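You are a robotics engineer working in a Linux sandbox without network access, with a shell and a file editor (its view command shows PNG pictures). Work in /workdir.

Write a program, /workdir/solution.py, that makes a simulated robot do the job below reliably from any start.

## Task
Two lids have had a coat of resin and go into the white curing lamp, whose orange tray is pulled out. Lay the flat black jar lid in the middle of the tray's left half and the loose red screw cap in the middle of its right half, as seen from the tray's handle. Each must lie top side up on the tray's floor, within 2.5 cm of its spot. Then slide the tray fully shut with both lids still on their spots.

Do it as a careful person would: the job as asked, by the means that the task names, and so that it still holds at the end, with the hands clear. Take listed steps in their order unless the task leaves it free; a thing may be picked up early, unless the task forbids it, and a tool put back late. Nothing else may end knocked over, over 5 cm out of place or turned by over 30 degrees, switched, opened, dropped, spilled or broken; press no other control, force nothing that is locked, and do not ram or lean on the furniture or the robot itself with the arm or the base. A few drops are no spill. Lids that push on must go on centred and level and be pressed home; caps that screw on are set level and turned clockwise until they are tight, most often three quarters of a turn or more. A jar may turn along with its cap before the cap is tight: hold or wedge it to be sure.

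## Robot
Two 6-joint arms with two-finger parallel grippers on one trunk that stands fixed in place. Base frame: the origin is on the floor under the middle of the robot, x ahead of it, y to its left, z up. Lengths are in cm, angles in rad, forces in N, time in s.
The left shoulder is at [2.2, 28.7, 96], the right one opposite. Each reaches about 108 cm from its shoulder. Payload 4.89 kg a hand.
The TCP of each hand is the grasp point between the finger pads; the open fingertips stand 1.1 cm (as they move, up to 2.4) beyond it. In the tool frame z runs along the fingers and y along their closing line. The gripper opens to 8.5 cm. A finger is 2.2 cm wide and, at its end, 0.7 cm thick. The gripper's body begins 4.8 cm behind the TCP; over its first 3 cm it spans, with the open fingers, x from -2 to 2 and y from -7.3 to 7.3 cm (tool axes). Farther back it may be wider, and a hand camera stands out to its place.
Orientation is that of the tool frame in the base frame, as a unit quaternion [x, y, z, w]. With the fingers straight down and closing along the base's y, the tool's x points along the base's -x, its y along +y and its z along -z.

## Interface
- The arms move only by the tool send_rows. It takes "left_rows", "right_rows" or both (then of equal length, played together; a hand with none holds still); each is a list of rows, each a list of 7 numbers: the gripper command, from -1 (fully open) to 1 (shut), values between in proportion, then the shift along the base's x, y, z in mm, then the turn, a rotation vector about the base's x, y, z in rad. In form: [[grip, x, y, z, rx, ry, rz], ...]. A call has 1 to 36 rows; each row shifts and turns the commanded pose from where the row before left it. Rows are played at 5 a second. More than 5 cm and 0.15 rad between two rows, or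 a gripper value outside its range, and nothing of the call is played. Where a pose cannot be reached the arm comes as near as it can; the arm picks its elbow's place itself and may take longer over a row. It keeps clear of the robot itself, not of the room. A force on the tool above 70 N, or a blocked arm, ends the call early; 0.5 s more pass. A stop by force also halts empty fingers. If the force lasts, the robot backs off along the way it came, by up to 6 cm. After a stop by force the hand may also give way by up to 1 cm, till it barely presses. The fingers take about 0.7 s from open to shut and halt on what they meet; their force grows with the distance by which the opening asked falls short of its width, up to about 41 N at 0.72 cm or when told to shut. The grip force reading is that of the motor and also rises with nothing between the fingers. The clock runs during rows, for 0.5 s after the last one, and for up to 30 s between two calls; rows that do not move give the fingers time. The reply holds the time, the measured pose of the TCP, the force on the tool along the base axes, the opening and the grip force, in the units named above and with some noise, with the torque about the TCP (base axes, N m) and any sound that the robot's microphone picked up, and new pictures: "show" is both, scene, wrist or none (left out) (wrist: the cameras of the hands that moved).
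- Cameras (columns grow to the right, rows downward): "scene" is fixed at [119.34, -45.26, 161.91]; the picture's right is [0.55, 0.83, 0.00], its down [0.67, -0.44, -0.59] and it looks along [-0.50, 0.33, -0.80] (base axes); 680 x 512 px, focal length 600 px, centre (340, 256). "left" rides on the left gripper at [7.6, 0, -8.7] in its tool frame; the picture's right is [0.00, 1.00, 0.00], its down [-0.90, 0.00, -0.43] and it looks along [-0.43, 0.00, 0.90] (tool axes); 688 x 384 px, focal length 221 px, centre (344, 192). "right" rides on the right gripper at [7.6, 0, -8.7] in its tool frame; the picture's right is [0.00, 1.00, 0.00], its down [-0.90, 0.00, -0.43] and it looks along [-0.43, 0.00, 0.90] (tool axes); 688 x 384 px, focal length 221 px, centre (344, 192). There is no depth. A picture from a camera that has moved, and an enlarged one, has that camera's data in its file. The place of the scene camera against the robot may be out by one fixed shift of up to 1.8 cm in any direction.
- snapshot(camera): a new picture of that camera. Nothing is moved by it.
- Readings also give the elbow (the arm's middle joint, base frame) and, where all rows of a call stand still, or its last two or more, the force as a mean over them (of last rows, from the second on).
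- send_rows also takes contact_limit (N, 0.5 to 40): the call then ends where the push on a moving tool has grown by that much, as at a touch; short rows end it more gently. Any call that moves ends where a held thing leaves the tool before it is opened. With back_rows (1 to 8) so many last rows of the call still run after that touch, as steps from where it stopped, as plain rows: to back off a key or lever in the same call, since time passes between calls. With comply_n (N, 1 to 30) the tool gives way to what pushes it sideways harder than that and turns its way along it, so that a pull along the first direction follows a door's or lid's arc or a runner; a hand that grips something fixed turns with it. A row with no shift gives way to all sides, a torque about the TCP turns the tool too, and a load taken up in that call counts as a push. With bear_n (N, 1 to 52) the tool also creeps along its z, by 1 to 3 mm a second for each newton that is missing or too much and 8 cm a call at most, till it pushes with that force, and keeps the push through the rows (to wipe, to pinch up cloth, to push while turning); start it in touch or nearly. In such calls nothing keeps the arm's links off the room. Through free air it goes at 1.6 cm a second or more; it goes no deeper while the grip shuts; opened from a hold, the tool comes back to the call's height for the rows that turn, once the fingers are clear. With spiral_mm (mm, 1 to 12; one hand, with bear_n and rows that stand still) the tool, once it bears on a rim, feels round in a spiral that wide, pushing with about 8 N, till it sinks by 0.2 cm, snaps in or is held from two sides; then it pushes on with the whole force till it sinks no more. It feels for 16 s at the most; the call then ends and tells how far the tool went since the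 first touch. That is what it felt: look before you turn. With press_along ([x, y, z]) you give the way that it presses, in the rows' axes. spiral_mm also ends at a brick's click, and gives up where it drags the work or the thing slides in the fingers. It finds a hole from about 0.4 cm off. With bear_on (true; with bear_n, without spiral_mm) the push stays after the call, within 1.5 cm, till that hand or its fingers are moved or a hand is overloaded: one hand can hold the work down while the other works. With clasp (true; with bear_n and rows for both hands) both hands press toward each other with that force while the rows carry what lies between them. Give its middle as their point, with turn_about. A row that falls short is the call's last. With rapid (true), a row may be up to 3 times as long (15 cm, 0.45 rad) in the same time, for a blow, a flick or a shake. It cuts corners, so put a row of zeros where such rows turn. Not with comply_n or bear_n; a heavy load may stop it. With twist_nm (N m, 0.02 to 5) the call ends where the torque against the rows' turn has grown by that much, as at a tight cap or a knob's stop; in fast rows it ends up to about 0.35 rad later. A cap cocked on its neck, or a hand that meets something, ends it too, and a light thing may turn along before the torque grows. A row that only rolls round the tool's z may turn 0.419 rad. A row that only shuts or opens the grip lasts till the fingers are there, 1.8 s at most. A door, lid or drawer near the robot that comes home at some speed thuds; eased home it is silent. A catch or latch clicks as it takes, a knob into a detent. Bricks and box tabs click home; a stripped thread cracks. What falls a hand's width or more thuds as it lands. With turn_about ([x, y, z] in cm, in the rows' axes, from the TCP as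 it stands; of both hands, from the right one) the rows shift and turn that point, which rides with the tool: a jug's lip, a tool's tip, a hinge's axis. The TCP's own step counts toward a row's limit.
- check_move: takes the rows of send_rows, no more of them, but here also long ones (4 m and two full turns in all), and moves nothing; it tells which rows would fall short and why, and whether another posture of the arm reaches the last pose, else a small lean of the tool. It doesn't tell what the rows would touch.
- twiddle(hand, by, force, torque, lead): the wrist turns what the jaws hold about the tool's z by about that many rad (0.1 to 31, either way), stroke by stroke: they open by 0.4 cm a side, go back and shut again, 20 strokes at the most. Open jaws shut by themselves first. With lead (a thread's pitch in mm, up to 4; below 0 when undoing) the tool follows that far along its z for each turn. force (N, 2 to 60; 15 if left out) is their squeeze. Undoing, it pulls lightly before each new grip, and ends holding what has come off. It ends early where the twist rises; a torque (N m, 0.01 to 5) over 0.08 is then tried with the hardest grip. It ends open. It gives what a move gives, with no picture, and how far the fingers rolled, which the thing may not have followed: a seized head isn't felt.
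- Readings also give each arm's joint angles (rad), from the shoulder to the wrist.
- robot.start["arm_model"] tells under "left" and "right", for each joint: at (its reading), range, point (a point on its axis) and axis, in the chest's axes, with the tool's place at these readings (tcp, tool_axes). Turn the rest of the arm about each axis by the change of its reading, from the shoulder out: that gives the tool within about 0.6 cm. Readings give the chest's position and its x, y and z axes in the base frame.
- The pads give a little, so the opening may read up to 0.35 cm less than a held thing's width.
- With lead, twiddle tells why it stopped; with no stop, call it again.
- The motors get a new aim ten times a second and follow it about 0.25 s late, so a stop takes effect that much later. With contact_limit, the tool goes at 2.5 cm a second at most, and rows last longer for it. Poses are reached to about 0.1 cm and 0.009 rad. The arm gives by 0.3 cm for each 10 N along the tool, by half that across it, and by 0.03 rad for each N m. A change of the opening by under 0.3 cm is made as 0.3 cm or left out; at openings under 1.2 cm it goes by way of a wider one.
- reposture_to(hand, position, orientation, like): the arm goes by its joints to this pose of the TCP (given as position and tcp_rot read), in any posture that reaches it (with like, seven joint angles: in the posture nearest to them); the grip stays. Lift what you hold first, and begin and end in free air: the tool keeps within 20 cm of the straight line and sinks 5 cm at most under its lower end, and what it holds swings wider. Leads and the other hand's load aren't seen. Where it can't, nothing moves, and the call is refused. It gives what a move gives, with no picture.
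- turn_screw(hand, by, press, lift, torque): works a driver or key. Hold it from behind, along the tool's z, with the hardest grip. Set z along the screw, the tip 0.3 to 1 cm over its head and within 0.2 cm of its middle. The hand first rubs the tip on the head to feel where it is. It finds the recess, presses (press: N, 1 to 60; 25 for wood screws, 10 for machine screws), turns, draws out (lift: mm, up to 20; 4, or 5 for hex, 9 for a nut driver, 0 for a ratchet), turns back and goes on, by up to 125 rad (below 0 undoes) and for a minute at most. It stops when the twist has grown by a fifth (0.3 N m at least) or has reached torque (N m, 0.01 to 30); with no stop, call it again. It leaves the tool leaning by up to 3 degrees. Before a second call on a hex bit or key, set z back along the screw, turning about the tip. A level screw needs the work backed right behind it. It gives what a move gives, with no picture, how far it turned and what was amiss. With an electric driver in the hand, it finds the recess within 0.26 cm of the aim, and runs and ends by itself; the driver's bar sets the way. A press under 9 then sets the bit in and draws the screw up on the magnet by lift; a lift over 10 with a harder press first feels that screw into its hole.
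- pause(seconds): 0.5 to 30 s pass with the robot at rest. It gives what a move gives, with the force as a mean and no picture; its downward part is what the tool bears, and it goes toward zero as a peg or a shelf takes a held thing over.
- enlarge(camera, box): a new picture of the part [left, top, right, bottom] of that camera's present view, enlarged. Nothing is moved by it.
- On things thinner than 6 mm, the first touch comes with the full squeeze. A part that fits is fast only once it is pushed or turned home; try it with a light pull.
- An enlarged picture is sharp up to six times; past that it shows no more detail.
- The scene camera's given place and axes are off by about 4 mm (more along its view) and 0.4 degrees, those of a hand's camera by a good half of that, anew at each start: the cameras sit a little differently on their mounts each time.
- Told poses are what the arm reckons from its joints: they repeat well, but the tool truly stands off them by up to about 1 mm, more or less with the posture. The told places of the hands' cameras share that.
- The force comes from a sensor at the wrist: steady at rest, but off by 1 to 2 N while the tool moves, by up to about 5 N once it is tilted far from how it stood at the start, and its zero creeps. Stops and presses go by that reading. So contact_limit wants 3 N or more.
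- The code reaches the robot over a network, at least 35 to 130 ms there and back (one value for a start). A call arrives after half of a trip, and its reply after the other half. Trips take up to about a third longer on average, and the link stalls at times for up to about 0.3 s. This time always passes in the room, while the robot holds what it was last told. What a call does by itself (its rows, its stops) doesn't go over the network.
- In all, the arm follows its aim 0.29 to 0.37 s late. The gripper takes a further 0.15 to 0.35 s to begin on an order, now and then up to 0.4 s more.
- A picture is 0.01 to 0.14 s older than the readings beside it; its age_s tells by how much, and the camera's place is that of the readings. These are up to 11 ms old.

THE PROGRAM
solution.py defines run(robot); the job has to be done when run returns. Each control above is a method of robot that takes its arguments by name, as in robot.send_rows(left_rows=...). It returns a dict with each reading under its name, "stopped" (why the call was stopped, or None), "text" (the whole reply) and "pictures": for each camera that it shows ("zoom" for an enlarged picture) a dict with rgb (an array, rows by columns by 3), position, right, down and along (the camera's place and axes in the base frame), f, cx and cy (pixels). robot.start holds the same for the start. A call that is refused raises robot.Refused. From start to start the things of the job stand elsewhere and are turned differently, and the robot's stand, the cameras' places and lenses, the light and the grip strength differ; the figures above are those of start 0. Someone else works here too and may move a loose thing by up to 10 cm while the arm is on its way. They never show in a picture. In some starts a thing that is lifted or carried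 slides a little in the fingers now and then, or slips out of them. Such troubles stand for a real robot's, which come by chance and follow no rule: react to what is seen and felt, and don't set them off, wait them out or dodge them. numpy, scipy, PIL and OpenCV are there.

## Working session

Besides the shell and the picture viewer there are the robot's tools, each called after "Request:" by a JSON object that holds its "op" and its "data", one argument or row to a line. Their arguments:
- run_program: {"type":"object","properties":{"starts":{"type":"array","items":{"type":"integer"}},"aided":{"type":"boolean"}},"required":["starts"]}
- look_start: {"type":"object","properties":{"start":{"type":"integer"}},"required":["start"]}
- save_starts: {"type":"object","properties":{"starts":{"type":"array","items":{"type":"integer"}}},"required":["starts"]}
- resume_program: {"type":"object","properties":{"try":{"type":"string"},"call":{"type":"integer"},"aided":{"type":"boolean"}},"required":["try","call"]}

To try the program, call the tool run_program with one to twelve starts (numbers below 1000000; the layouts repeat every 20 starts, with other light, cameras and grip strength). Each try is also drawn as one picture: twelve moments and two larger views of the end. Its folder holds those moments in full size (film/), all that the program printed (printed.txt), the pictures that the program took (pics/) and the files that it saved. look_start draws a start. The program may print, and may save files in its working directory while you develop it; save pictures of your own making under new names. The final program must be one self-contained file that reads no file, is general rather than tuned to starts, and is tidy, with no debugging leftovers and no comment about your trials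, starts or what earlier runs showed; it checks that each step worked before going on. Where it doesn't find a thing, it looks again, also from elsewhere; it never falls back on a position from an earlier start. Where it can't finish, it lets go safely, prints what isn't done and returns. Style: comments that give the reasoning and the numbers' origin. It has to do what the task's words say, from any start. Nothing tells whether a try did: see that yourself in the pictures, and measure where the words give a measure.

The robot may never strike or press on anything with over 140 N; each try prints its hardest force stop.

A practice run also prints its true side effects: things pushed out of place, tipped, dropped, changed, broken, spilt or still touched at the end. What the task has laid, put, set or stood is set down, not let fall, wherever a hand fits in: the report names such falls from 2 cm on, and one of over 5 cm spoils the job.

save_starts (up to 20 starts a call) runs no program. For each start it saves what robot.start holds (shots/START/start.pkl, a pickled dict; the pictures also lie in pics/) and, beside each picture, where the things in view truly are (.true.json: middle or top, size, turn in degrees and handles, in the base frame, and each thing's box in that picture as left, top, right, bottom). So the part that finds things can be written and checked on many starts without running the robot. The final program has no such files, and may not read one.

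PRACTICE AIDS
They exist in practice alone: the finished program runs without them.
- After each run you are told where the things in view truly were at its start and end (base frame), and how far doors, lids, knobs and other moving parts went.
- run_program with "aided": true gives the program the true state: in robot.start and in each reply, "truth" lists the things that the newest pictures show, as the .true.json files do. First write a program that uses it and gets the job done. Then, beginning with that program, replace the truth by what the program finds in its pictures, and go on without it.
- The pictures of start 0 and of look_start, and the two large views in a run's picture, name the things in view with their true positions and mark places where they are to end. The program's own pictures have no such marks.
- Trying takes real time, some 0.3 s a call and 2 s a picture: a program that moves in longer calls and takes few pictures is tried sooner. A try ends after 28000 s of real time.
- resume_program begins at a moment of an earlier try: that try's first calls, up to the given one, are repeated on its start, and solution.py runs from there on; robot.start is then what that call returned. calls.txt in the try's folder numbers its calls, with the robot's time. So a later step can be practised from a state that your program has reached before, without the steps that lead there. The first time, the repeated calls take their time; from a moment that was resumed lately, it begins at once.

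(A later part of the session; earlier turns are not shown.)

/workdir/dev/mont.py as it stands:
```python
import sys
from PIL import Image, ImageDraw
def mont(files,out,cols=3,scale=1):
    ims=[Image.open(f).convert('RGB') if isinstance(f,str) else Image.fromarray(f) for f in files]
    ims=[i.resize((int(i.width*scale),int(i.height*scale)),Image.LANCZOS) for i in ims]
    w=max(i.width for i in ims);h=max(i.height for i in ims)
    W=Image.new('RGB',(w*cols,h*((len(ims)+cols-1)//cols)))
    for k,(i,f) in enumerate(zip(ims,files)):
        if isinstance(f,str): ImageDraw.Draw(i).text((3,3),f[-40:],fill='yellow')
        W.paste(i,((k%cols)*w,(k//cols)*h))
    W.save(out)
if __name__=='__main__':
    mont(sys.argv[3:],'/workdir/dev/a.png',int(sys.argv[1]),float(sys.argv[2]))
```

View /workdir/dev/a.png

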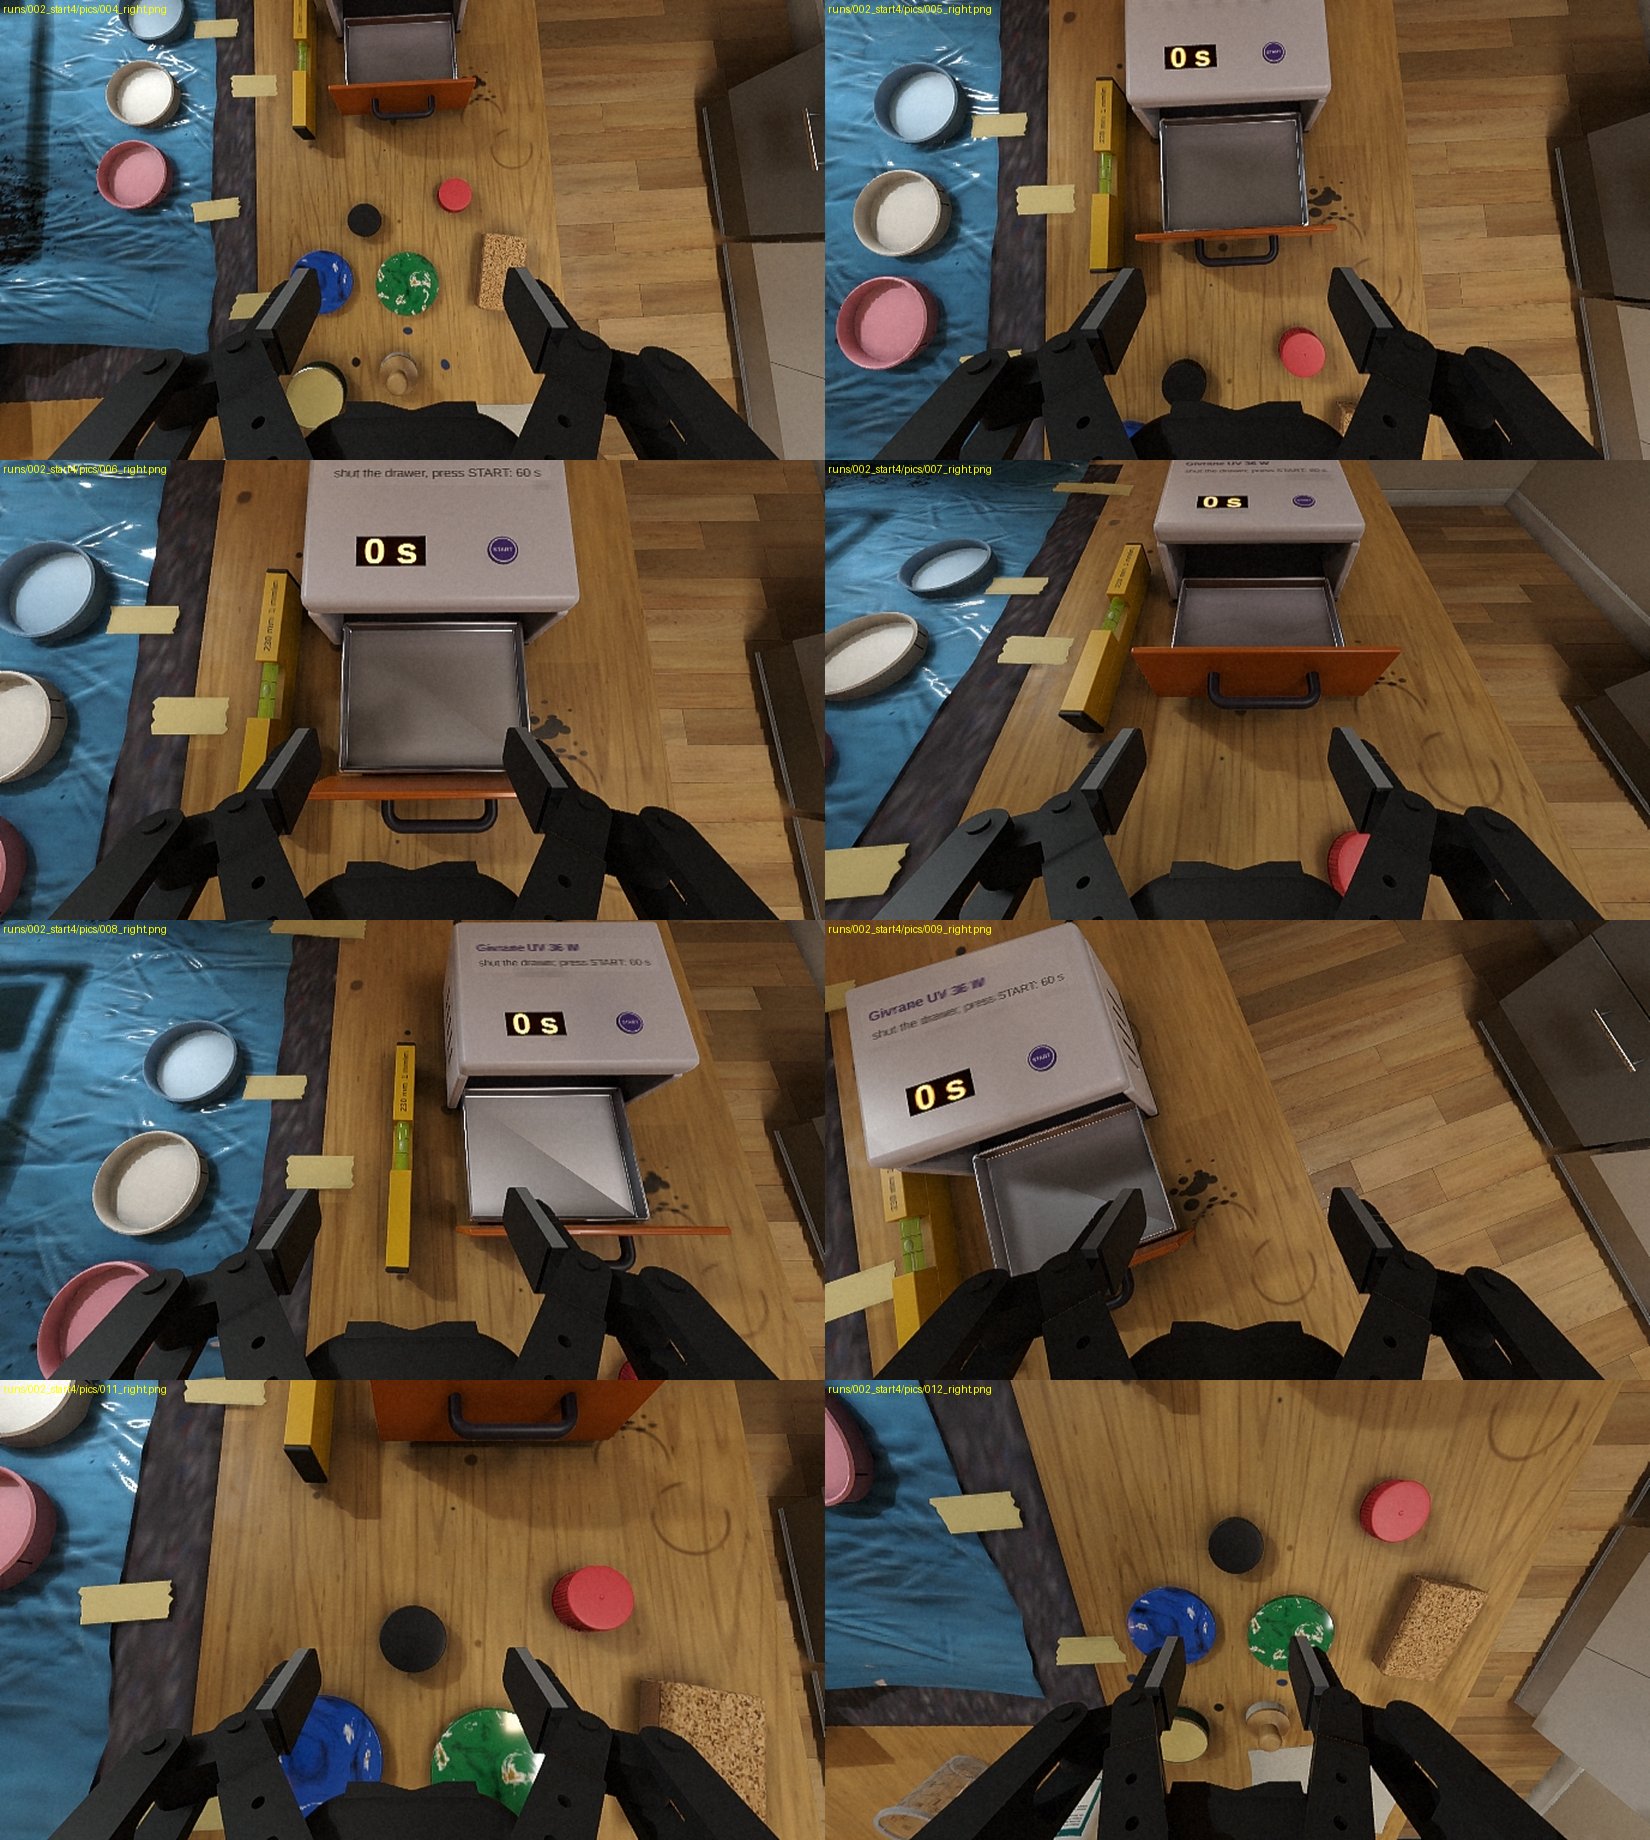

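```bash
cd /workdir && cat > dev/geo.py <<'E'
import numpy as np
def ray(p,u,v):
    d=np.array(p['along'])+np.array(p['right'])*(u-p['cx'])/p['f']+np.array(p['down'])*(v-p['cy'])/p['f']
    return d/np.linalg.norm(d)
def proj(p,X):
    d=np.array(X,float)-np.array(p['position'])
    z=d@np.array(p['along'])
    return np.stack([p['cx']+p['f']*(d@np.array(p['right']))/z,p['cy']+p['f']*(d@np.array(p['down']))/z],-1)
def tri(obs):
    A=np.zeros((3,3));b=np.zeros(3)
    for p,u,v in obs:
        d=ray(p,u,v);M=np.eye(3)-np.outer(d,d);A+=M;b+=M@np.array(p['position'])
    X=np.linalg.solve(A,b)
    return X,[np.round(proj(p,X)-[u,v],1) for p,u,v in obs]
E
cat > dev/t1.py <<'E'
import pickle,sys,cv2
sys.path.insert(0,'dev')
from geo import *
np.set_printoptions(precision=2,suppress=True)
L=pickle.load(open('runs/002_start4/log.pkl','rb'))
P=[l['pictures']['right'] for l in L]
def o(k,x,y): return (P[k],(x-825*(k%2))/1.2,(y-460*(k//2))/1.2)
print('TL',tri([o(0,329,86),o(1,1135,237),o(3,1132,650),o(4,457,1230)]))
print('TR',tri([o(0,476,78),o(1,1336,227),o(3,1401,649),o(4,730,1231)]))
print('BL',tri([o(0,338,113),o(3,1159,696),o(6,379,1440)]))
print('BR',tri([o(0,467,107),o(3,1361,696),o(6,610,1440)]))
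print('tray back L',tri([o(1,1160,119),o(2,343,623),o(3,1181,578),o(4,463,1089),o(5,973,1156)]))
print('tray back R',tri([o(1,1301,113),o(2,521,623),o(3,1333,578),o(4,620,1089),o(5,1138,1106)]))
print('tray front L',tri([o(2,340,772),o(4,467,1221)]))
print('tray front R',tri([o(4,650,1220),o(5,1178,1230)]))
# overlay of the model
def box(x0,x1,y0,y1,z0,z1):
    c=[(x,y,z) for x in(x0,x1) for y in(y0,y1) for z in(z0,z1)]
    return [(c[i],c[j]) for i in range(8) for j in range(i+1,8) if bin(i^j).count('1')==1]
E=box(98.9,99.5,-27,-7,78.8,86)+box(100,112,-25.3,-8.7,79.3,80.8)+box(112,128,-27,-7,78,87.5)+[((96.1,-21,83),(96.1,-13,83))]
out=[]
for k in (1,2,3,4):
    S=3
    im=cv2.resize(P[k]['rgb'],None,fx=S,fy=S,interpolation=cv2.INTER_CUBIC)
    for a,b in E:
        cv2.line(im,tuple((proj(P[k],a)*S).astype(int)),tuple((proj(P[k],b)*S).astype(int)),(0,255,0),1)
    c=(proj(P[k],(103,-17,83))*S).astype(int)
    out.append(im[max(0,c[1]-330):c[1]+330,c[0]-450:c[0]+450])
from mont import mont
mont(out,'dev/a.png',2)
s=L[7]['pictures']['scene'];S=5
im=cv2.resize(s['rgb'],None,fx=S,fy=S,interpolation=cv2.INTER_CUBIC)
im=(255*(im/255.)**.55).astype(np.uint8)
p=np.array(L[7]['right_position'])
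c=(proj(s,p+[0,0,8])*S).astype(int)
for z in range(-2,20,2):
    for x in range(-4,5,2):
        cv2.circle(im,tuple((proj(s,p+[x,0,z])*S).astype(int)),2,(0,255,0),-1)
cv2.imwrite('dev/b.png',im[c[1]-400:c[1]+400,c[0]-500:c[0]+400,::-1])
E
python3 dev/t1.py
```

```text
Traceback (most recent call last):
  File "/workdir/dev/t1.py", line 6, in <module>
    P=[l['pictures']['right'] for l in L]
       ~~~~~~~~~~~~~^^^^^^^^^
KeyError: 'right'
```

View /workdir/dev/a.png

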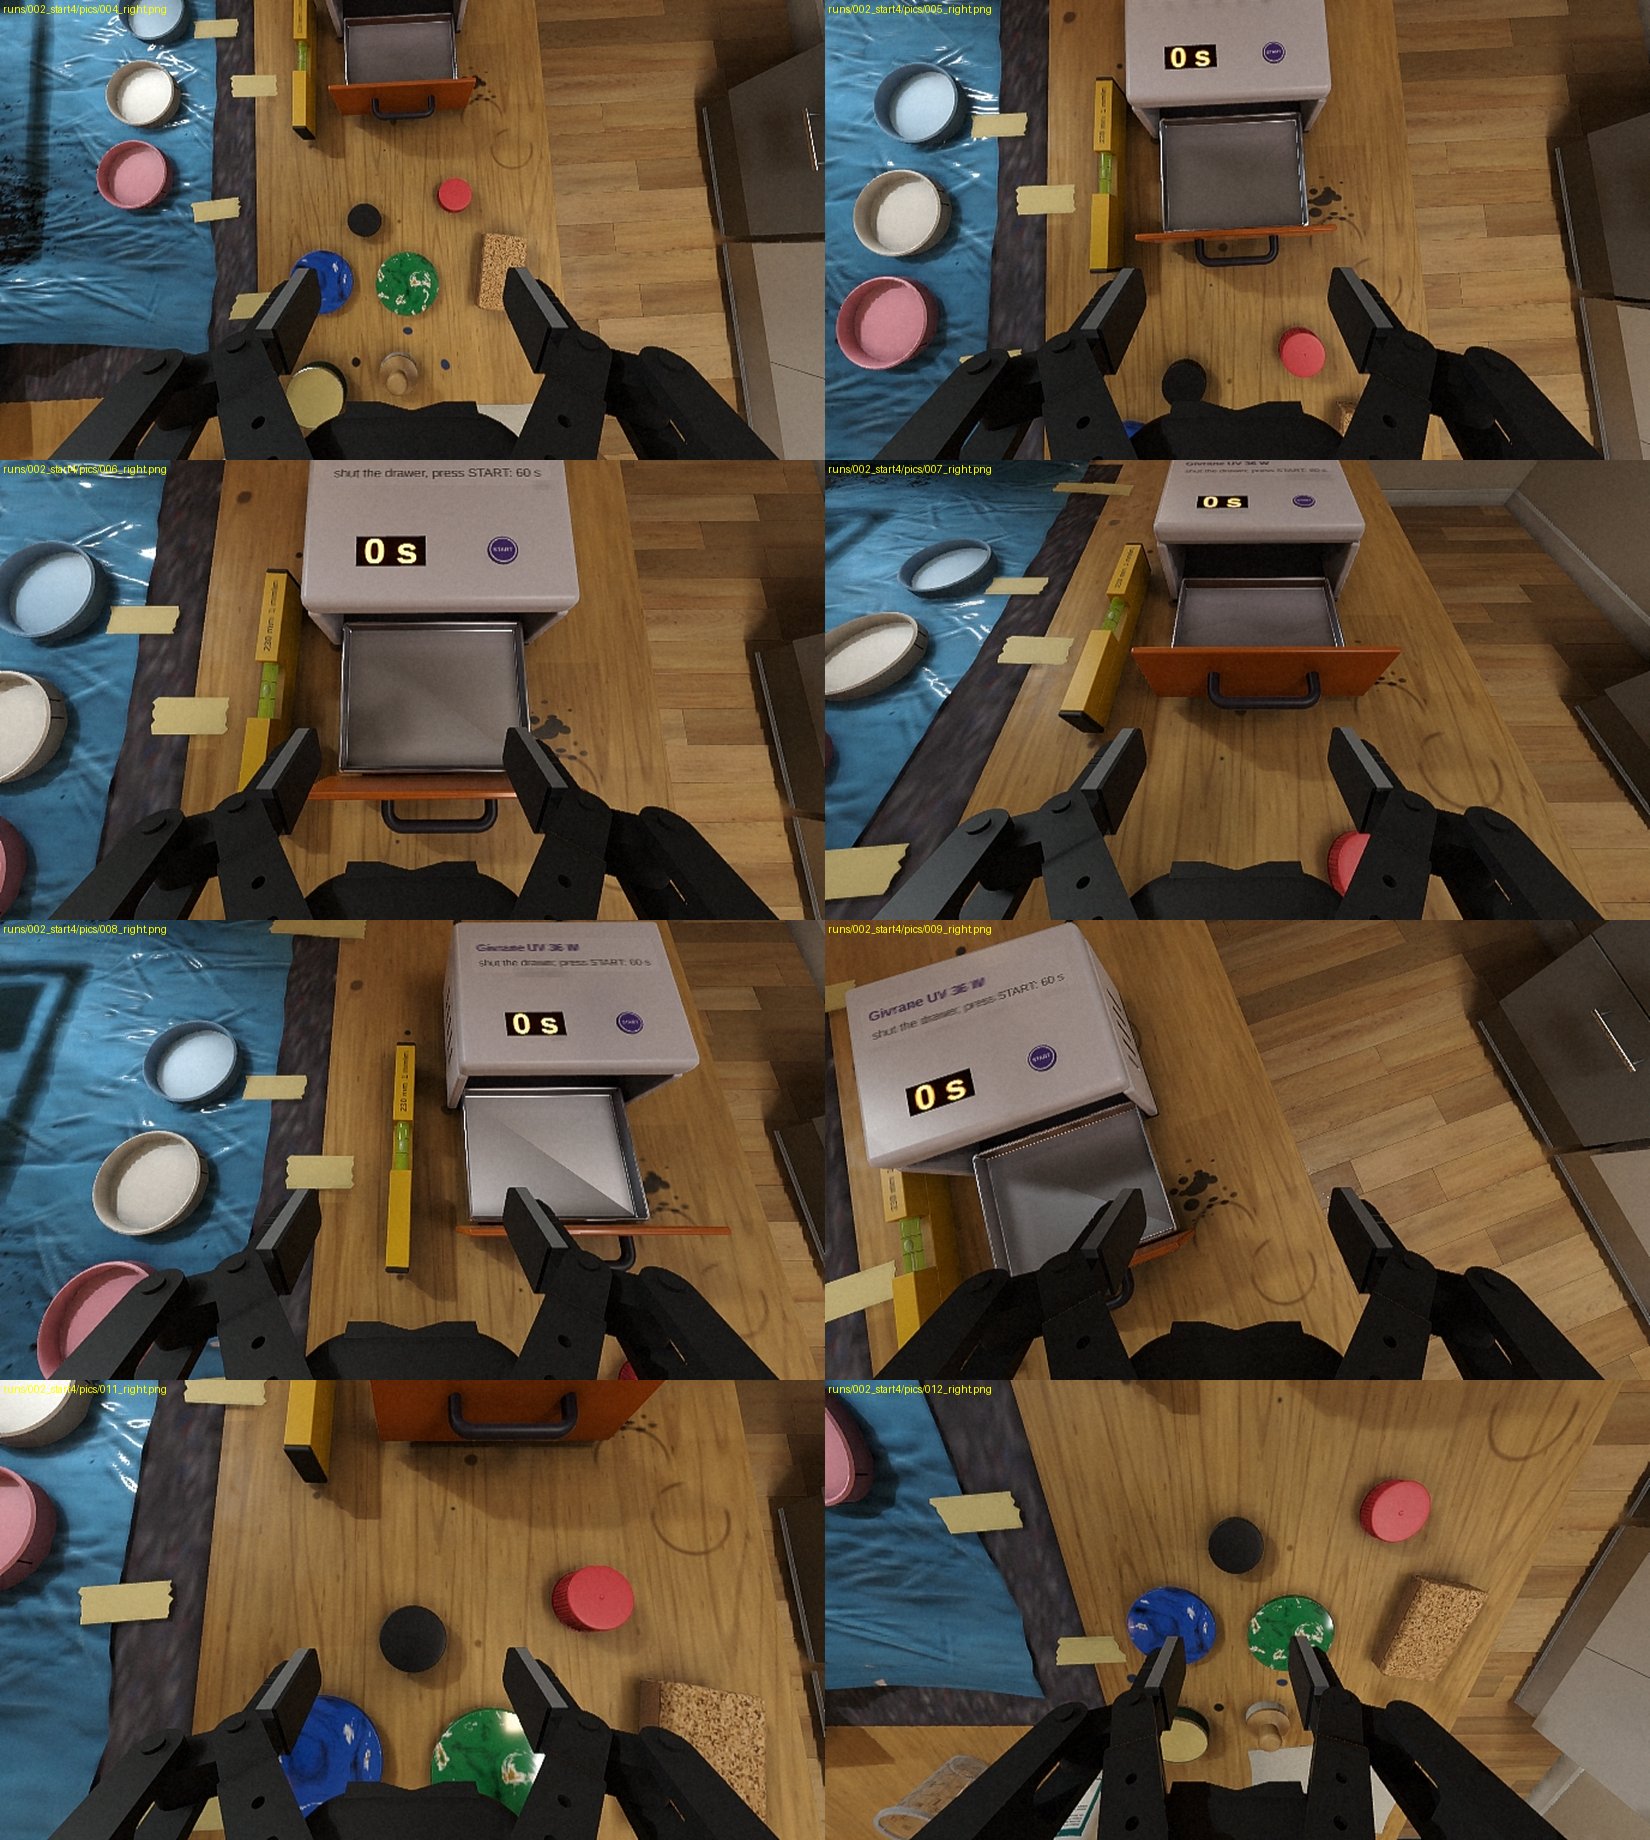

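View /workdir/dev/b.png

```text
The path /workdir/dev/b.png does not exist. Please provide a valid path.
```

```bash
cd /workdir && sed -i "s/log.pkl','rb'))/log.pkl','rb'))[1:]/" dev/t1.py && python3 dev/t1.py
```

```text
TL (array([99.51, -6.92, 85.26]), [array([-1.1,  1.9]), array([-1.1, -1.9]), array([-1.6,  1.1]), array([ 4.9, -1.4])])
TR (array([ 99.26, -26.71,  85.96]), [array([0.1, 0.8]), array([ 0., -0.]), array([-0.9, -1. ]), array([ 0.8, -0.1])])
BL (array([99.61, -6.91, 78.37]), [array([2.8, 0.9]), array([-3.1, -1.6]), array([-1.5,  0.1])])
BR (array([ 99.27, -26.92,  78.8 ]), [array([-0.2,  0.8]), array([ 1.1, -1. ]), array([-1. , -0.3])])
tray back L (array([113.82,  -8.47,  80.53]), [array([0.2, 0.5]), array([ 0.4, -0.1]), array([0.9, 0.6]), array([-0.6,  0. ]), array([-2. , -0.3])])
tray back R (array([113.58, -25.64,  80.59]), [array([0.5, 1.3]), array([1.5, 1.2]), array([-3.1,  1.1]), array([1.5, 1. ]), array([-1.7, -4. ])])
tray front L (array([99.97, -8.43, 79.51]), [array([-0.1, -0.6]), array([0.2, 0.6])])
tray front R (array([100.  , -25.75,  80.34]), [array([0.2, 0.5]), array([-0.2, -0.5])])
```

View /workdir/dev/a.png

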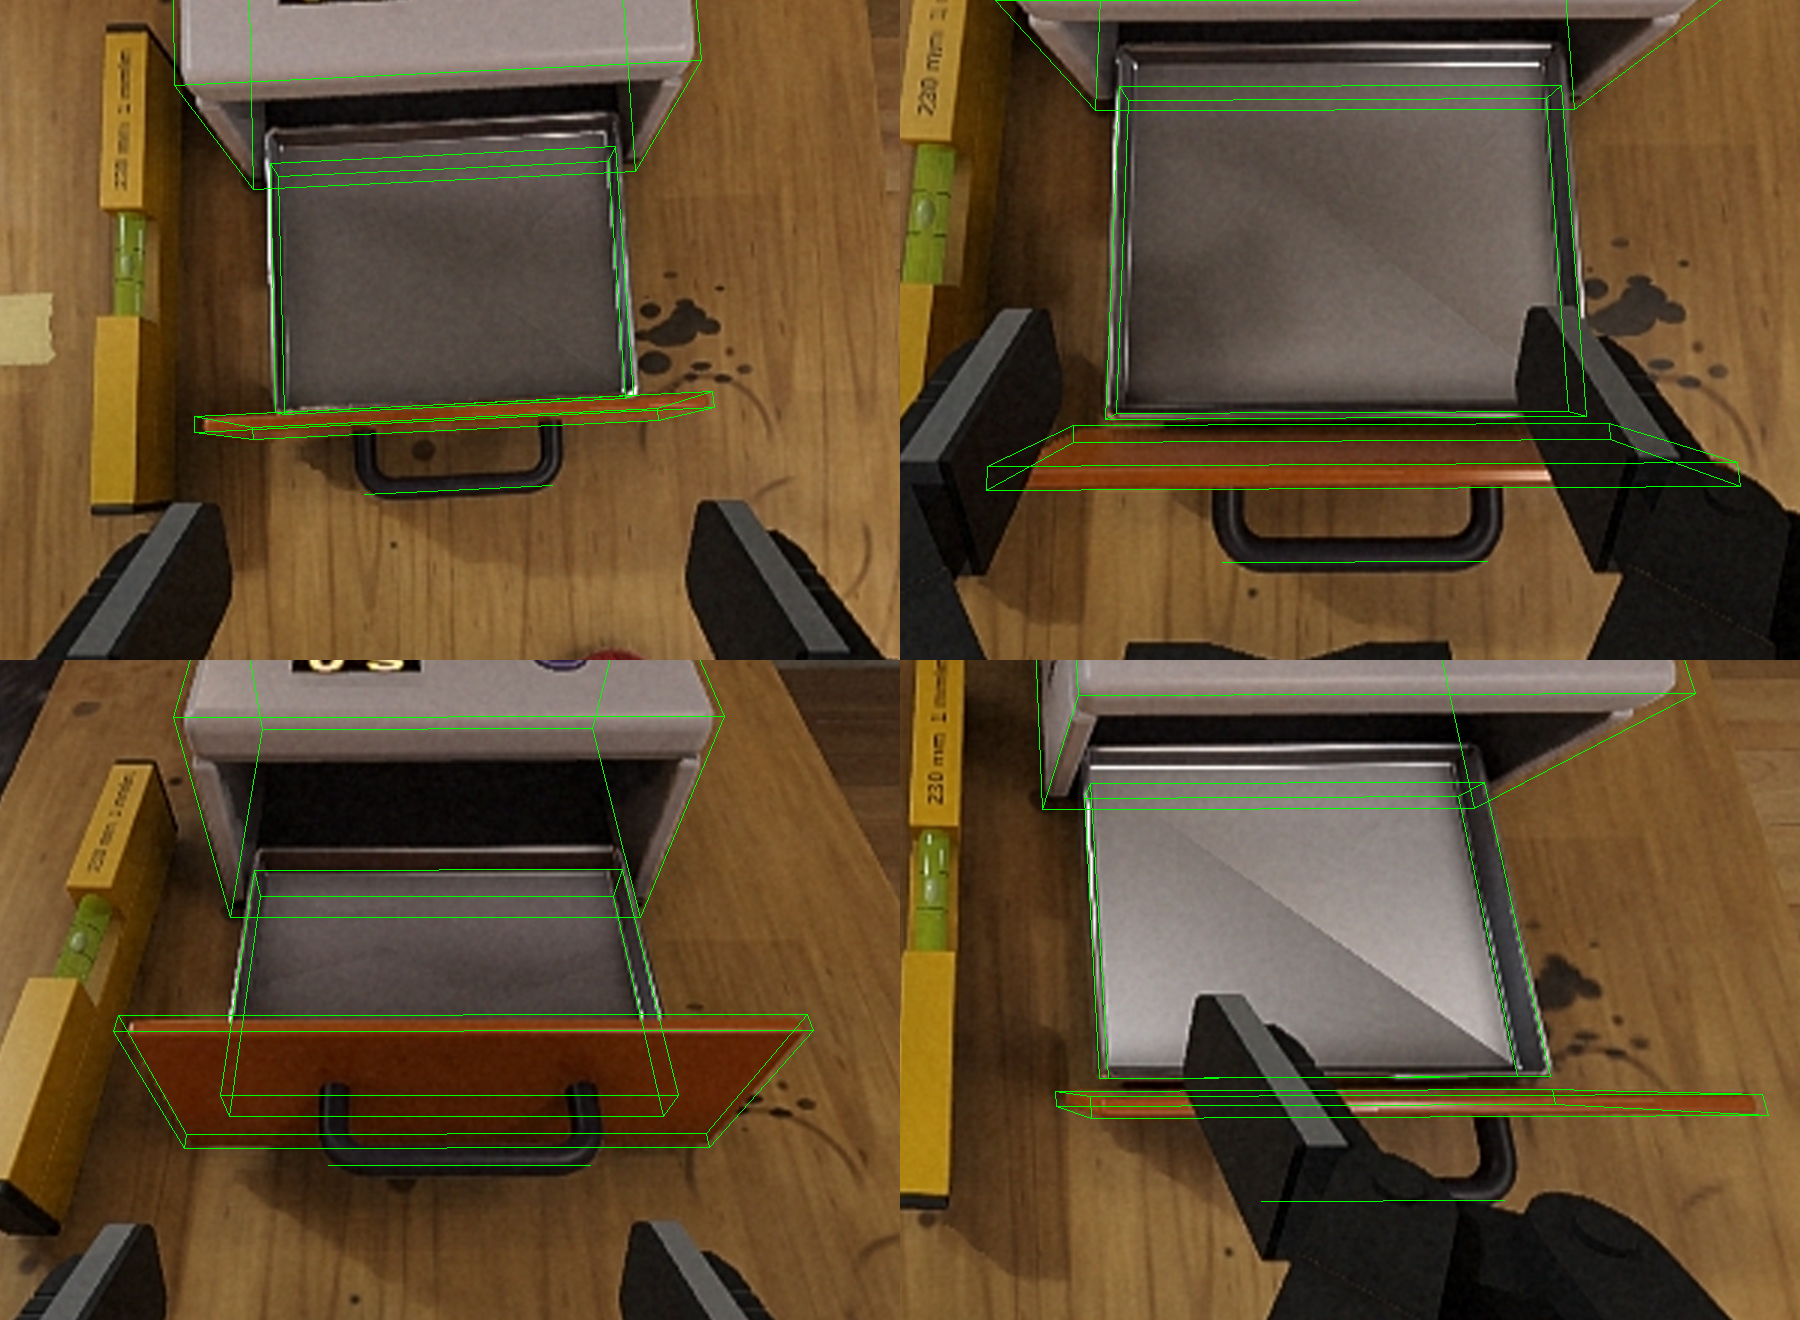

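View /workdir/dev/b.png

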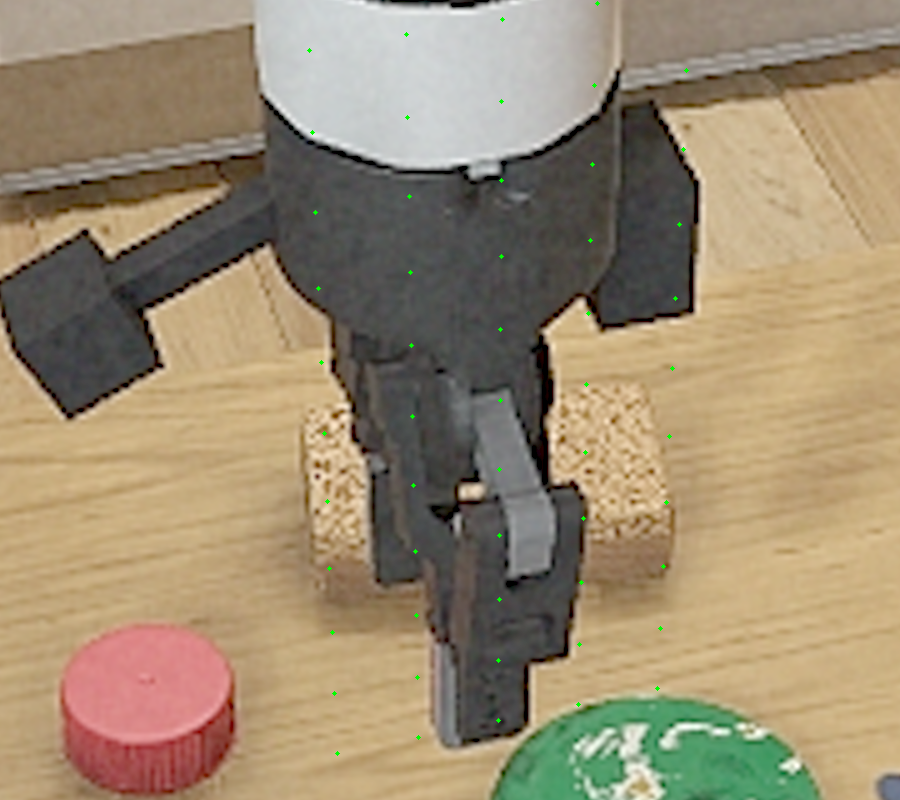

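```bash
cd /workdir && cat > solution.py <<'E'
import numpy as np, pickle
from scipy.spatial.transform import Rotation as Rot
D=np.diag([-1.,1,-1])
def ori(az,tilt,roll=180):
    return Rot.from_euler('z',az,degrees=True)*Rot.from_euler('y',-tilt,degrees=True)*Rot.from_matrix(D)*Rot.from_euler('z',roll,degrees=True)
def proj(p,X):
    d=np.array(X,float)-np.array(p['position'])
    z=d@np.array(p['along'])
    return np.stack([p['cx']+p['f']*(d@np.array(p['right']))/z,p['cy']+p['f']*(d@np.array(p['down']))/z],-1)
def run(robot):
    log=[]
    st={'r':robot.start,'g':-1}
    def rows(p,R,step):
        r=st['r'];p0=np.array(r['right_position']);R0=Rot.from_quat(r['right_tcp_rot'])
        d=np.array(p)-p0;w=(R*R0.inv()).as_rotvec()
        n=int(max(1,np.ceil(np.linalg.norm(d)/step),np.ceil(np.linalg.norm(w)/.12)))
        return [[st['g'],*(d*10/n),*(w/n)]]*n
    def rep(tag,r):
        st['r']=r;log.append((tag,r))
        print(tag,r['t'],r['right_position'],'F',r['right_contact_force'],'gap',r['right_finger_gap'],r['right_grasp_force'],'q',r['right_joint angles'][3::3],r['stopped'],[l for l in r['text'].split('\n') if not l.startswith(('left','right','chest','t:'))])
        return r
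    def move(tag,p,R,show='none',step=3,**k):
        return rep(tag,robot.send_rows(right_rows=rows(p,R,step)+[[st['g'],0,0,0,0,0,0]]*2,show=show,**k))
    def grip(w,show='none'):
        st['g']=1-2*w/8.5
        return rep('grip',robot.send_rows(right_rows=[[st['g'],0,0,0,0,0,0]]*3,show=show))
    r=robot.start
    T={t['name']:t for t in r['truth']}
    move('up',[60,-35,110],Rot.from_quat(r['right_tcp_rot']))
    rep('rep',robot.reposture_to(hand='right',position=[72,-18,108],orientation=ori(-3,30).as_quat().tolist(),like=[0.1,0.5,0,1.5,2.4,1.6,-2.9]))
    cam=r['pictures']['scene']
    p=np.array([80,-12,93.])
    y=p+[0,-5,6]-cam['position'];y/=np.linalg.norm(y);x=np.array([1,0,0])-y*y[0];x/=np.linalg.norm(x)
    R=Rot.from_matrix(np.array([x,y,np.cross(x,y)]).T)
    grip(5.1)
    move('side',p,R)
    c=proj(cam,p-R.apply([0,0,6]))
    z=robot.enlarge(camera='scene',box=[int(c[0]-100),int(c[1]-100),int(c[0]+100),int(c[1]+100)])
    log.append(('zoom',z));print(list(z),z['text'])
    H=np.array(T['curing lamp drawer']['handles'][0])
    for tilt in (32,34,36):
        c=robot.check_move(right_rows=rows(H+[9.8,4,-1.2],ori(0,tilt),50))
        print(tilt,c)
    for name,side,tilt,az in (('jar lid',1,36,0),('resin canister cap',-1,30,-4)):
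        c=np.array(T[name]['centre']);R=ori(az,tilt)
        g=np.array([c[0]-.5,c[1],78+2.55])
        grip(7)
        move('hover',g+[0,0,6],R,'wrist')
        move('down',g,R,'wrist',contact_limit=5)
        grip(4.5,'wrist')
        move('lift',g+[0,0,10],R,'wrist',step=2)
        t=H+[9.8,4*side,0];t[2]=79.3+2.55
        move('over',[t[0]-1,t[1],g[2]+10],R,'wrist',step=2)
        move('low',t+[0,0,1],R,'both',contact_limit=5)
        move('set',t+[0,0,-.4],R,'wrist',step=.1,contact_limit=3)
        grip(6.2,'wrist')
        move('up',t+[-1,0,9],R,'wrist',step=1.5)
    move('back',H+[-6,0,10],ori(-4,45))
    grip(0)
    R=ori(-4,48)
    t=H-R.apply([0,0,2.9])
    move('front',t+[-1.5,0,0],R,'both')
    for k in (0.5,3,6,9,11,12,12.4,12.7,13):
        r=move('push',t+[k,0,0],R,'wrist' if k>12 else 'none',step=.4 if k<12 else .1,contact_limit=15)
        if r['stopped']:break
    move('back',t+[8,0,1],R)
    move('back',t+[8,0,10],R,'both')
    pickle.dump(log,open('log.pkl','wb'))
E
```

```text
(no output)
```

Request:
{"op": "run_program", "data": {
  "starts": [4],
  "aided": true
}}

```text
start 4: the program ran to its end; ended at 98 s after 42 calls; force stops 0; side effects: none; picture: runs/003_start4/film.png
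truly, at the start (base frame, cm): jar lid middle [82.0, -10.0, 78.7], turned -90.0 degrees; curing lamp tray top [105.9, -17.0, 79.3], turned -90.0 degrees; resin canister cap middle [85.0, -24.0, 79.0], turned -90.0 degrees; curing lamp drawer middle [103.2, -17.0, 80.8], slid to 12.5 (shut 0.0, open 12.5); cotton cloth middle [41.2, -24.2, 78.1], its own corners [[28.1, -12.5, 78.1], [29.3, -36.4, 78.1], [53.5, -35.4, 78.1], [52.3, -11.5, 78.1]], 100% lying open; felt polishing pad middle [59.0, -14.0, 80.2], turned -90.0 degrees; sanding block middle [73.0, -30.0, 79.5], turned -10.0 degrees; spray bottle middle [45.0, 13.0, 91.5], turned -70.0 degrees; resin coaster middle [72.0, -16.0, 78.4], turned -10.0 degrees; dosing cup middle [49.0, 30.0, 82.1], turned -90.0 degrees; wax tin middle [57.0, -2.0, 79.2], turned -90.0 degrees; resin coaster middle [73.0, -3.0, 78.4], turned -50.0 degrees; coaster mould middle [91.0, 25.0, 79.1], turned -90.0 degrees; stirring stick middle [37.0, -1.0, 78.1], turned -87.0 degrees; stirring stick middle [33.5, -1.0, 78.1], turned -91.0 degrees
truly, at the end (base frame, cm): jar lid middle [118.9, -13.0, 80.2], turned -90.0 degrees; resin canister cap middle [118.9, -20.9, 80.5], turned -90.0 degrees; curing lamp drawer middle [115.7, -17.0, 80.8], slid to -0.0 (shut 0.0, open 12.5); start key middle [116.0, -21.5, 87.5], slid to -0.0 (shut 0.0, open 0.2); spirit level middle [107.0, -2.0, 80.0], turned -2.0 degrees; curing lamp middle [120.0, -17.0, 82.7], turned -90.0 degrees; spray bottle middle [45.0, 13.0, 91.5], turned -70.0 degrees; dosing cup middle [49.0, 30.0, 82.1], turned -90.0 degrees; resin coaster middle [72.0, -16.0, 78.4], turned -10.0 degrees; wax tin middle [57.0, -2.0, 79.2], turned -90.0 degrees; sanding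 block middle [73.0, -30.0, 79.5], turned -10.0 degrees; resin coaster middle [73.0, -3.0, 78.4], turned -50.0 degrees; coaster mould middle [91.0, 25.0, 79.1], turned -90.0 degrees; felt polishing pad middle [59.0, -14.0, 80.2], turned -90.0 degrees; stirring stick middle [37.0, -1.0, 78.1], turned -87.0 degrees; coaster mould middle [104.0, 24.0, 79.1], turned -90.0 degrees
truly, parts that move: curing lamp drawer slides from 0 (shut) to 125 (open) mm: 125 at the start, -0 to 125 on the way, -0 at the end; start key slides from 0 (shut) to 2 (open) mm: -0 at the start, -0 to -0 on the way, -0 at the end
41.4 [104.95, -13.02, 90.84] F [2.1, -2.3, 1.2] gap 6.98 0.1 q [0.297, -3.004] None []
hover 44.1 [84.47, -23.91, 86.54] F [1.3, -2.2, 1.8] gap 6.98 0.0 q [1.517, -3.004] None []
down 47.6 [84.5, -23.94, 80.5] F [1.0, -1.9, 1.8] gap 6.98 0.1 q [1.524, -3.016] None []
grip 49.5 [84.51, -23.94, 80.51] F [1.0, -2.0, 2.0] gap 5.07 27.8 q [1.524, -3.016] None []
lift 51.8 [84.47, -24.05, 90.51] F [1.1, -2.5, 0.7] gap 5.07 28.0 q [1.496, -3.005] None []
over 55.1 [104.96, -21.0, 90.53] F [0.4, -2.9, 0.6] gap 5.07 27.7 q [0.344, -3.002] None []
low 59.3 [105.84, -20.97, 82.85] F [1.2, -2.5, 0.9] gap 5.07 27.8 q [0.305, -3.002] None []
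set 62.6 [105.84, -20.96, 81.93] F [1.3, -2.2, 1.7] gap 5.07 27.8 q [0.307, -3.002] stopped in row 13 (right hand): the force on the tool changed by as much as was asked; the commanded pose now lies on the row's line, as far along as the tool got ["stopped in row 13 (right hand): the force on the tool changed by as much as was asked; the commanded pose now lies on the row's line, as far along as the tool got"]
grip 64.3 [105.84, -20.96, 81.94] F [1.1, -2.3, 1.6] gap 6.2 0.0 q [0.305, -3.0] None []
up 66.7 [104.94, -21.03, 90.79] F [1.5, -2.0, 0.6] gap 6.2 0.0 q [0.314, -2.991] None []
back 69.0 [90.1, -17.06, 93.09] F [1.6, -3.6, 1.5] gap 6.2 0.1 q [1.346, -2.96] None []
grip 71.3 [90.11, -17.06, 93.07] F [1.7, -3.6, 1.5] gap 0.0 27.1 q [1.346, -2.96] None []
front 73.0 [92.45, -16.83, 84.9] F [2.1, -4.1, 2.1] gap 0.0 27.0 q [1.286, -2.967] None []
push 75.4 [94.37, -16.78, 85.0] F [1.5, -3.4, 2.5] gap 0.0 26.5 q [1.208, -2.971] None []
push 77.9 [96.99, -16.89, 84.96] F [0.5, -3.2, 2.1] gap 0.0 26.7 q [1.1, -2.985] None []
push 80.6 [99.95, -16.79, 84.97] F [0.4, -3.9, 1.7] gap 0.0 27.0 q [0.953, -2.978] None []
push 83.3 [102.95, -16.9, 84.94] F [0.8, -3.5, 3.7] gap 0.0 27.0 q [0.785, -2.983] None []
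push 85.6 [104.96, -16.83, 84.95] F [0.2, -3.3, 2.4] gap 0.0 27.2 q [0.656, -2.995] None []
push 88.7 [105.98, -16.83, 84.93] F [1.2, -3.9, 2.6] gap 0.0 27.3 q [0.567, -2.986] None []
push 90.6 [106.31, -16.78, 84.93] F [0.7, -2.8, 3.3] gap 0.0 27.3 q [0.548, -2.997] None []
push 92.5 [106.65, -16.88, 84.97] F [0.8, -2.5, 2.4] gap 0.0 27.1 q [0.51, -2.988] None []
push 94.5 [106.81, -16.84, 85.1] F [-7.5, -4.2, 4.7] gap 0.0 26.2 q [0.487, -2.986] None []
back 96.0 [102.19, -16.83, 85.71] F [2.4, -3.9, 1.8] gap 0.0 26.9 q [0.84, -2.986] None []
back 97.9 [101.91, -16.84, 94.92] F [1.9, -3.6, 1.9] gap 0.0 26.8 q [0.826, -2.981] None []
```

```bash
cd /workdir && head -22 runs/003_start4/printed.txt | cut -c1-700; cat > dev/t2.py <<'E'
import pickle,sys,cv2
sys.path.insert(0,'dev')
from geo import *
from mont import mont
from scipy.spatial.transform import Rotation as Rot
L=pickle.load(open('runs/003_start4/log.pkl','rb'))
d=dict(L)
s=d['zoom']['pictures']['zoom'];r=d['side']
im=(255*(s['rgb']/255.)**.55).astype(np.uint8)
p=np.array(r['right_position']);R=Rot.from_quat(r['right_tcp_rot'])
for z in range(-16,3,2):
    for x in range(-6,7,2):
        cv2.circle(im,tuple((proj(s,p+R.apply([x,0,z]))).astype(int)),2,(0,255,0) if x and z else (255,0,0),-1)
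cv2.imwrite('dev/b.png',im[...,::-1])
mont([r['pictures']['right']['rgb'] for t,r in L if 'right' in r.get('pictures',{}) and t in('hover','down','lift','over','set','up','front','back')],'dev/a.png',3,.9)
E
python3 dev/t2.py
```

```text
up 2.1 [60.03, -34.99, 109.96] F [-0.9, 0.5, -0.7] gap 8.5 0.0 q [1.587, -0.119] None []
rep 6.3 [72.01, -17.99, 107.96] F [1.1, -2.7, 1.0] gap 8.5 0.1 q [1.613, -2.922] None []
grip 8.2 [72.02, -17.98, 107.96] F [1.3, -2.7, 1.1] gap 5.11 0.1 q [1.613, -2.922] None []
side 10.9 [80.01, -12.01, 93.07] F [0.4, -0.3, -1.2] gap 5.11 0.2 q [1.267, -2.922] None []
['stopped', 'text', '2.56 times; it has an f, cx and cy of its own', 'truth', 'pictures'] 2.56 times; it has an f, cx and cy of its own
32 {'stopped': None, 'text': 'right hand would fall short: row 8 (row 8: joint 3 at its end (1 is at the shoulder); short by 0.8 cm and 0.017 rad; no clear posture reaches the last pose from here)', 'right hand would fall short': 'row 8 (row 8: joint 3 at its end (1 is at the shoulder); short by 0.8 cm and 0.017 rad; no clear posture reaches the last pose from here)', 'truth': [{'name': 'jar lid', 'centre': [82.0, -10.0, 78.7], 'size': [5.1, 5.1, 1.5], 'yaw': -90.0, 'tilt': 0, 'foot_top_z': [78.0, 79.5]}, {'name': 'curing lamp tray', 'top': [105.9, -17.0, 79.3], 'size': [15.6, 11.0], 'yaw': -90.0}, {'name': 'resin canister cap', 'centre': [85.0, -24.0, 79.0], 'size': [5.1, 5.0, 2.1], 'yaw': 
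34 {'stopped': None, 'text': 'every row is in reach', 'every row is in reach': '', 'truth': [{'name': 'jar lid', 'centre': [82.0, -10.0, 78.7], 'size': [5.1, 5.1, 1.5], 'yaw': -90.0, 'tilt': 0, 'foot_top_z': [78.0, 79.5]}, {'name': 'curing lamp tray', 'top': [105.9, -17.0, 79.3], 'size': [15.6, 11.0], 'yaw': -90.0}, {'name': 'resin canister cap', 'centre': [85.0, -24.0, 79.0], 'size': [5.1, 5.0, 2.1], 'yaw': -90.0, 'tilt': 0, 'foot_top_z': [78.0, 80.1]}, {'name': 'curing lamp drawer', 'centre': [103.2, -17.0, 80.8], 'handles': [[96.1, -17.0, 83.0]], 'moves': 'slides', 'axis': [-1.0, 0.0, 0.0], 'now': 12.5, 'shut_open': [0.0, 12.5]}, {'name': 'resin coaster', 'centre': [72.0, -16.0, 78.4], 's
36 {'stopped': None, 'text': 'every row is in reach', 'every row is in reach': '', 'truth': [{'name': 'jar lid', 'centre': [82.0, -10.0, 78.7], 'size': [5.1, 5.1, 1.5], 'yaw': -90.0, 'tilt': 0, 'foot_top_z': [78.0, 79.5]}, {'name': 'curing lamp tray', 'top': [105.9, -17.0, 79.3], 'size': [15.6, 11.0], 'yaw': -90.0}, {'name': 'resin canister cap', 'centre': [85.0, -24.0, 79.0], 'size': [5.1, 5.0, 2.1], 'yaw': -90.0, 'tilt': 0, 'foot_top_z': [78.0, 80.1]}, {'name': 'curing lamp drawer', 'centre': [103.2, -17.0, 80.8], 'handles': [[96.1, -17.0, 83.0]], 'moves': 'slides', 'axis': [-1.0, 0.0, 0.0], 'now': 12.5, 'shut_open': [0.0, 12.5]}, {'name': 'resin coaster', 'centre': [72.0, -16.0, 78.4], 's
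grip 12.9 [80.0, -12.01, 93.08] F [0.3, -0.1, -1.3] gap 7.06 0.0 q [1.267, -2.922] None []
hover 15.8 [81.51, -10.0, 86.47] F [2.0, -3.2, 1.4] gap 7.06 0.1 q [1.501, -2.906] None []
down 19.3 [81.51, -10.01, 80.52] F [1.7, -2.5, 1.3] gap 7.06 0.1 q [1.508, -2.908] None []
grip 21.9 [81.51, -10.01, 80.54] F [1.5, -2.4, 1.7] gap 5.07 28.0 q [1.508, -2.908] None []
lift 24.2 [81.51, -9.97, 90.52] F [1.5, -2.1, 1.3] gap 5.07 28.1 q [1.487, -2.908] None []
over 27.7 [104.9, -13.0, 90.56] F [1.6, -2.2, 1.5] gap 5.07 28.2 q [0.298, -2.995] None []
low 31.9 [105.86, -13.03, 82.86] F [1.6, -2.8, 1.6] gap 5.07 27.6 q [0.199, -2.997] None []
set 35.4 [105.89, -13.05, 81.96] F [1.8, -2.5, 2.2] gap 5.07 27.8 q [0.197, -2.997] stopped in row 14 (right hand): the force on the tool changed by as much as was asked; the commanded pose now lies on the row's line, as far along as the tool got ["stopped in row 14 (right hand): the force on the tool changed by as much as was asked; the commanded pose now lies on the row's line, as far along as the tool got"]
grip 37.1 [105.88, -13.05, 81.95] F [1.8, -2.3, 1.5] gap 6.2 0.1 q [0.197, -2.997] None []
up 39.4 [104.94, -13.02, 90.84] F [2.0, -2.2, 1.3] gap 6.2 0.0 q [0.297, -3.004] None []
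grip 41.4 [104.95, -13.02, 90.84] F [2.1, -2.3, 1.2] gap 6.98 0.1 q [0.297, -3.004] None []
hover 44.1 [84.47, -23.91, 86.54] F [1.3, -2.2, 1.8] gap 6.98 0.0 q [1.517, -3.004] None []
down 47.6 [84.5, -23.94, 80.5] F [1.0, -1.9, 1.8] gap 6.98 0.1 q [1.524, -3.016] None []
grip 49.5 [84.51, -23.94, 80.51] F [1.0, -2.0, 2.0] gap 5.07 27.8 q [1.524, -3.016] None []
```

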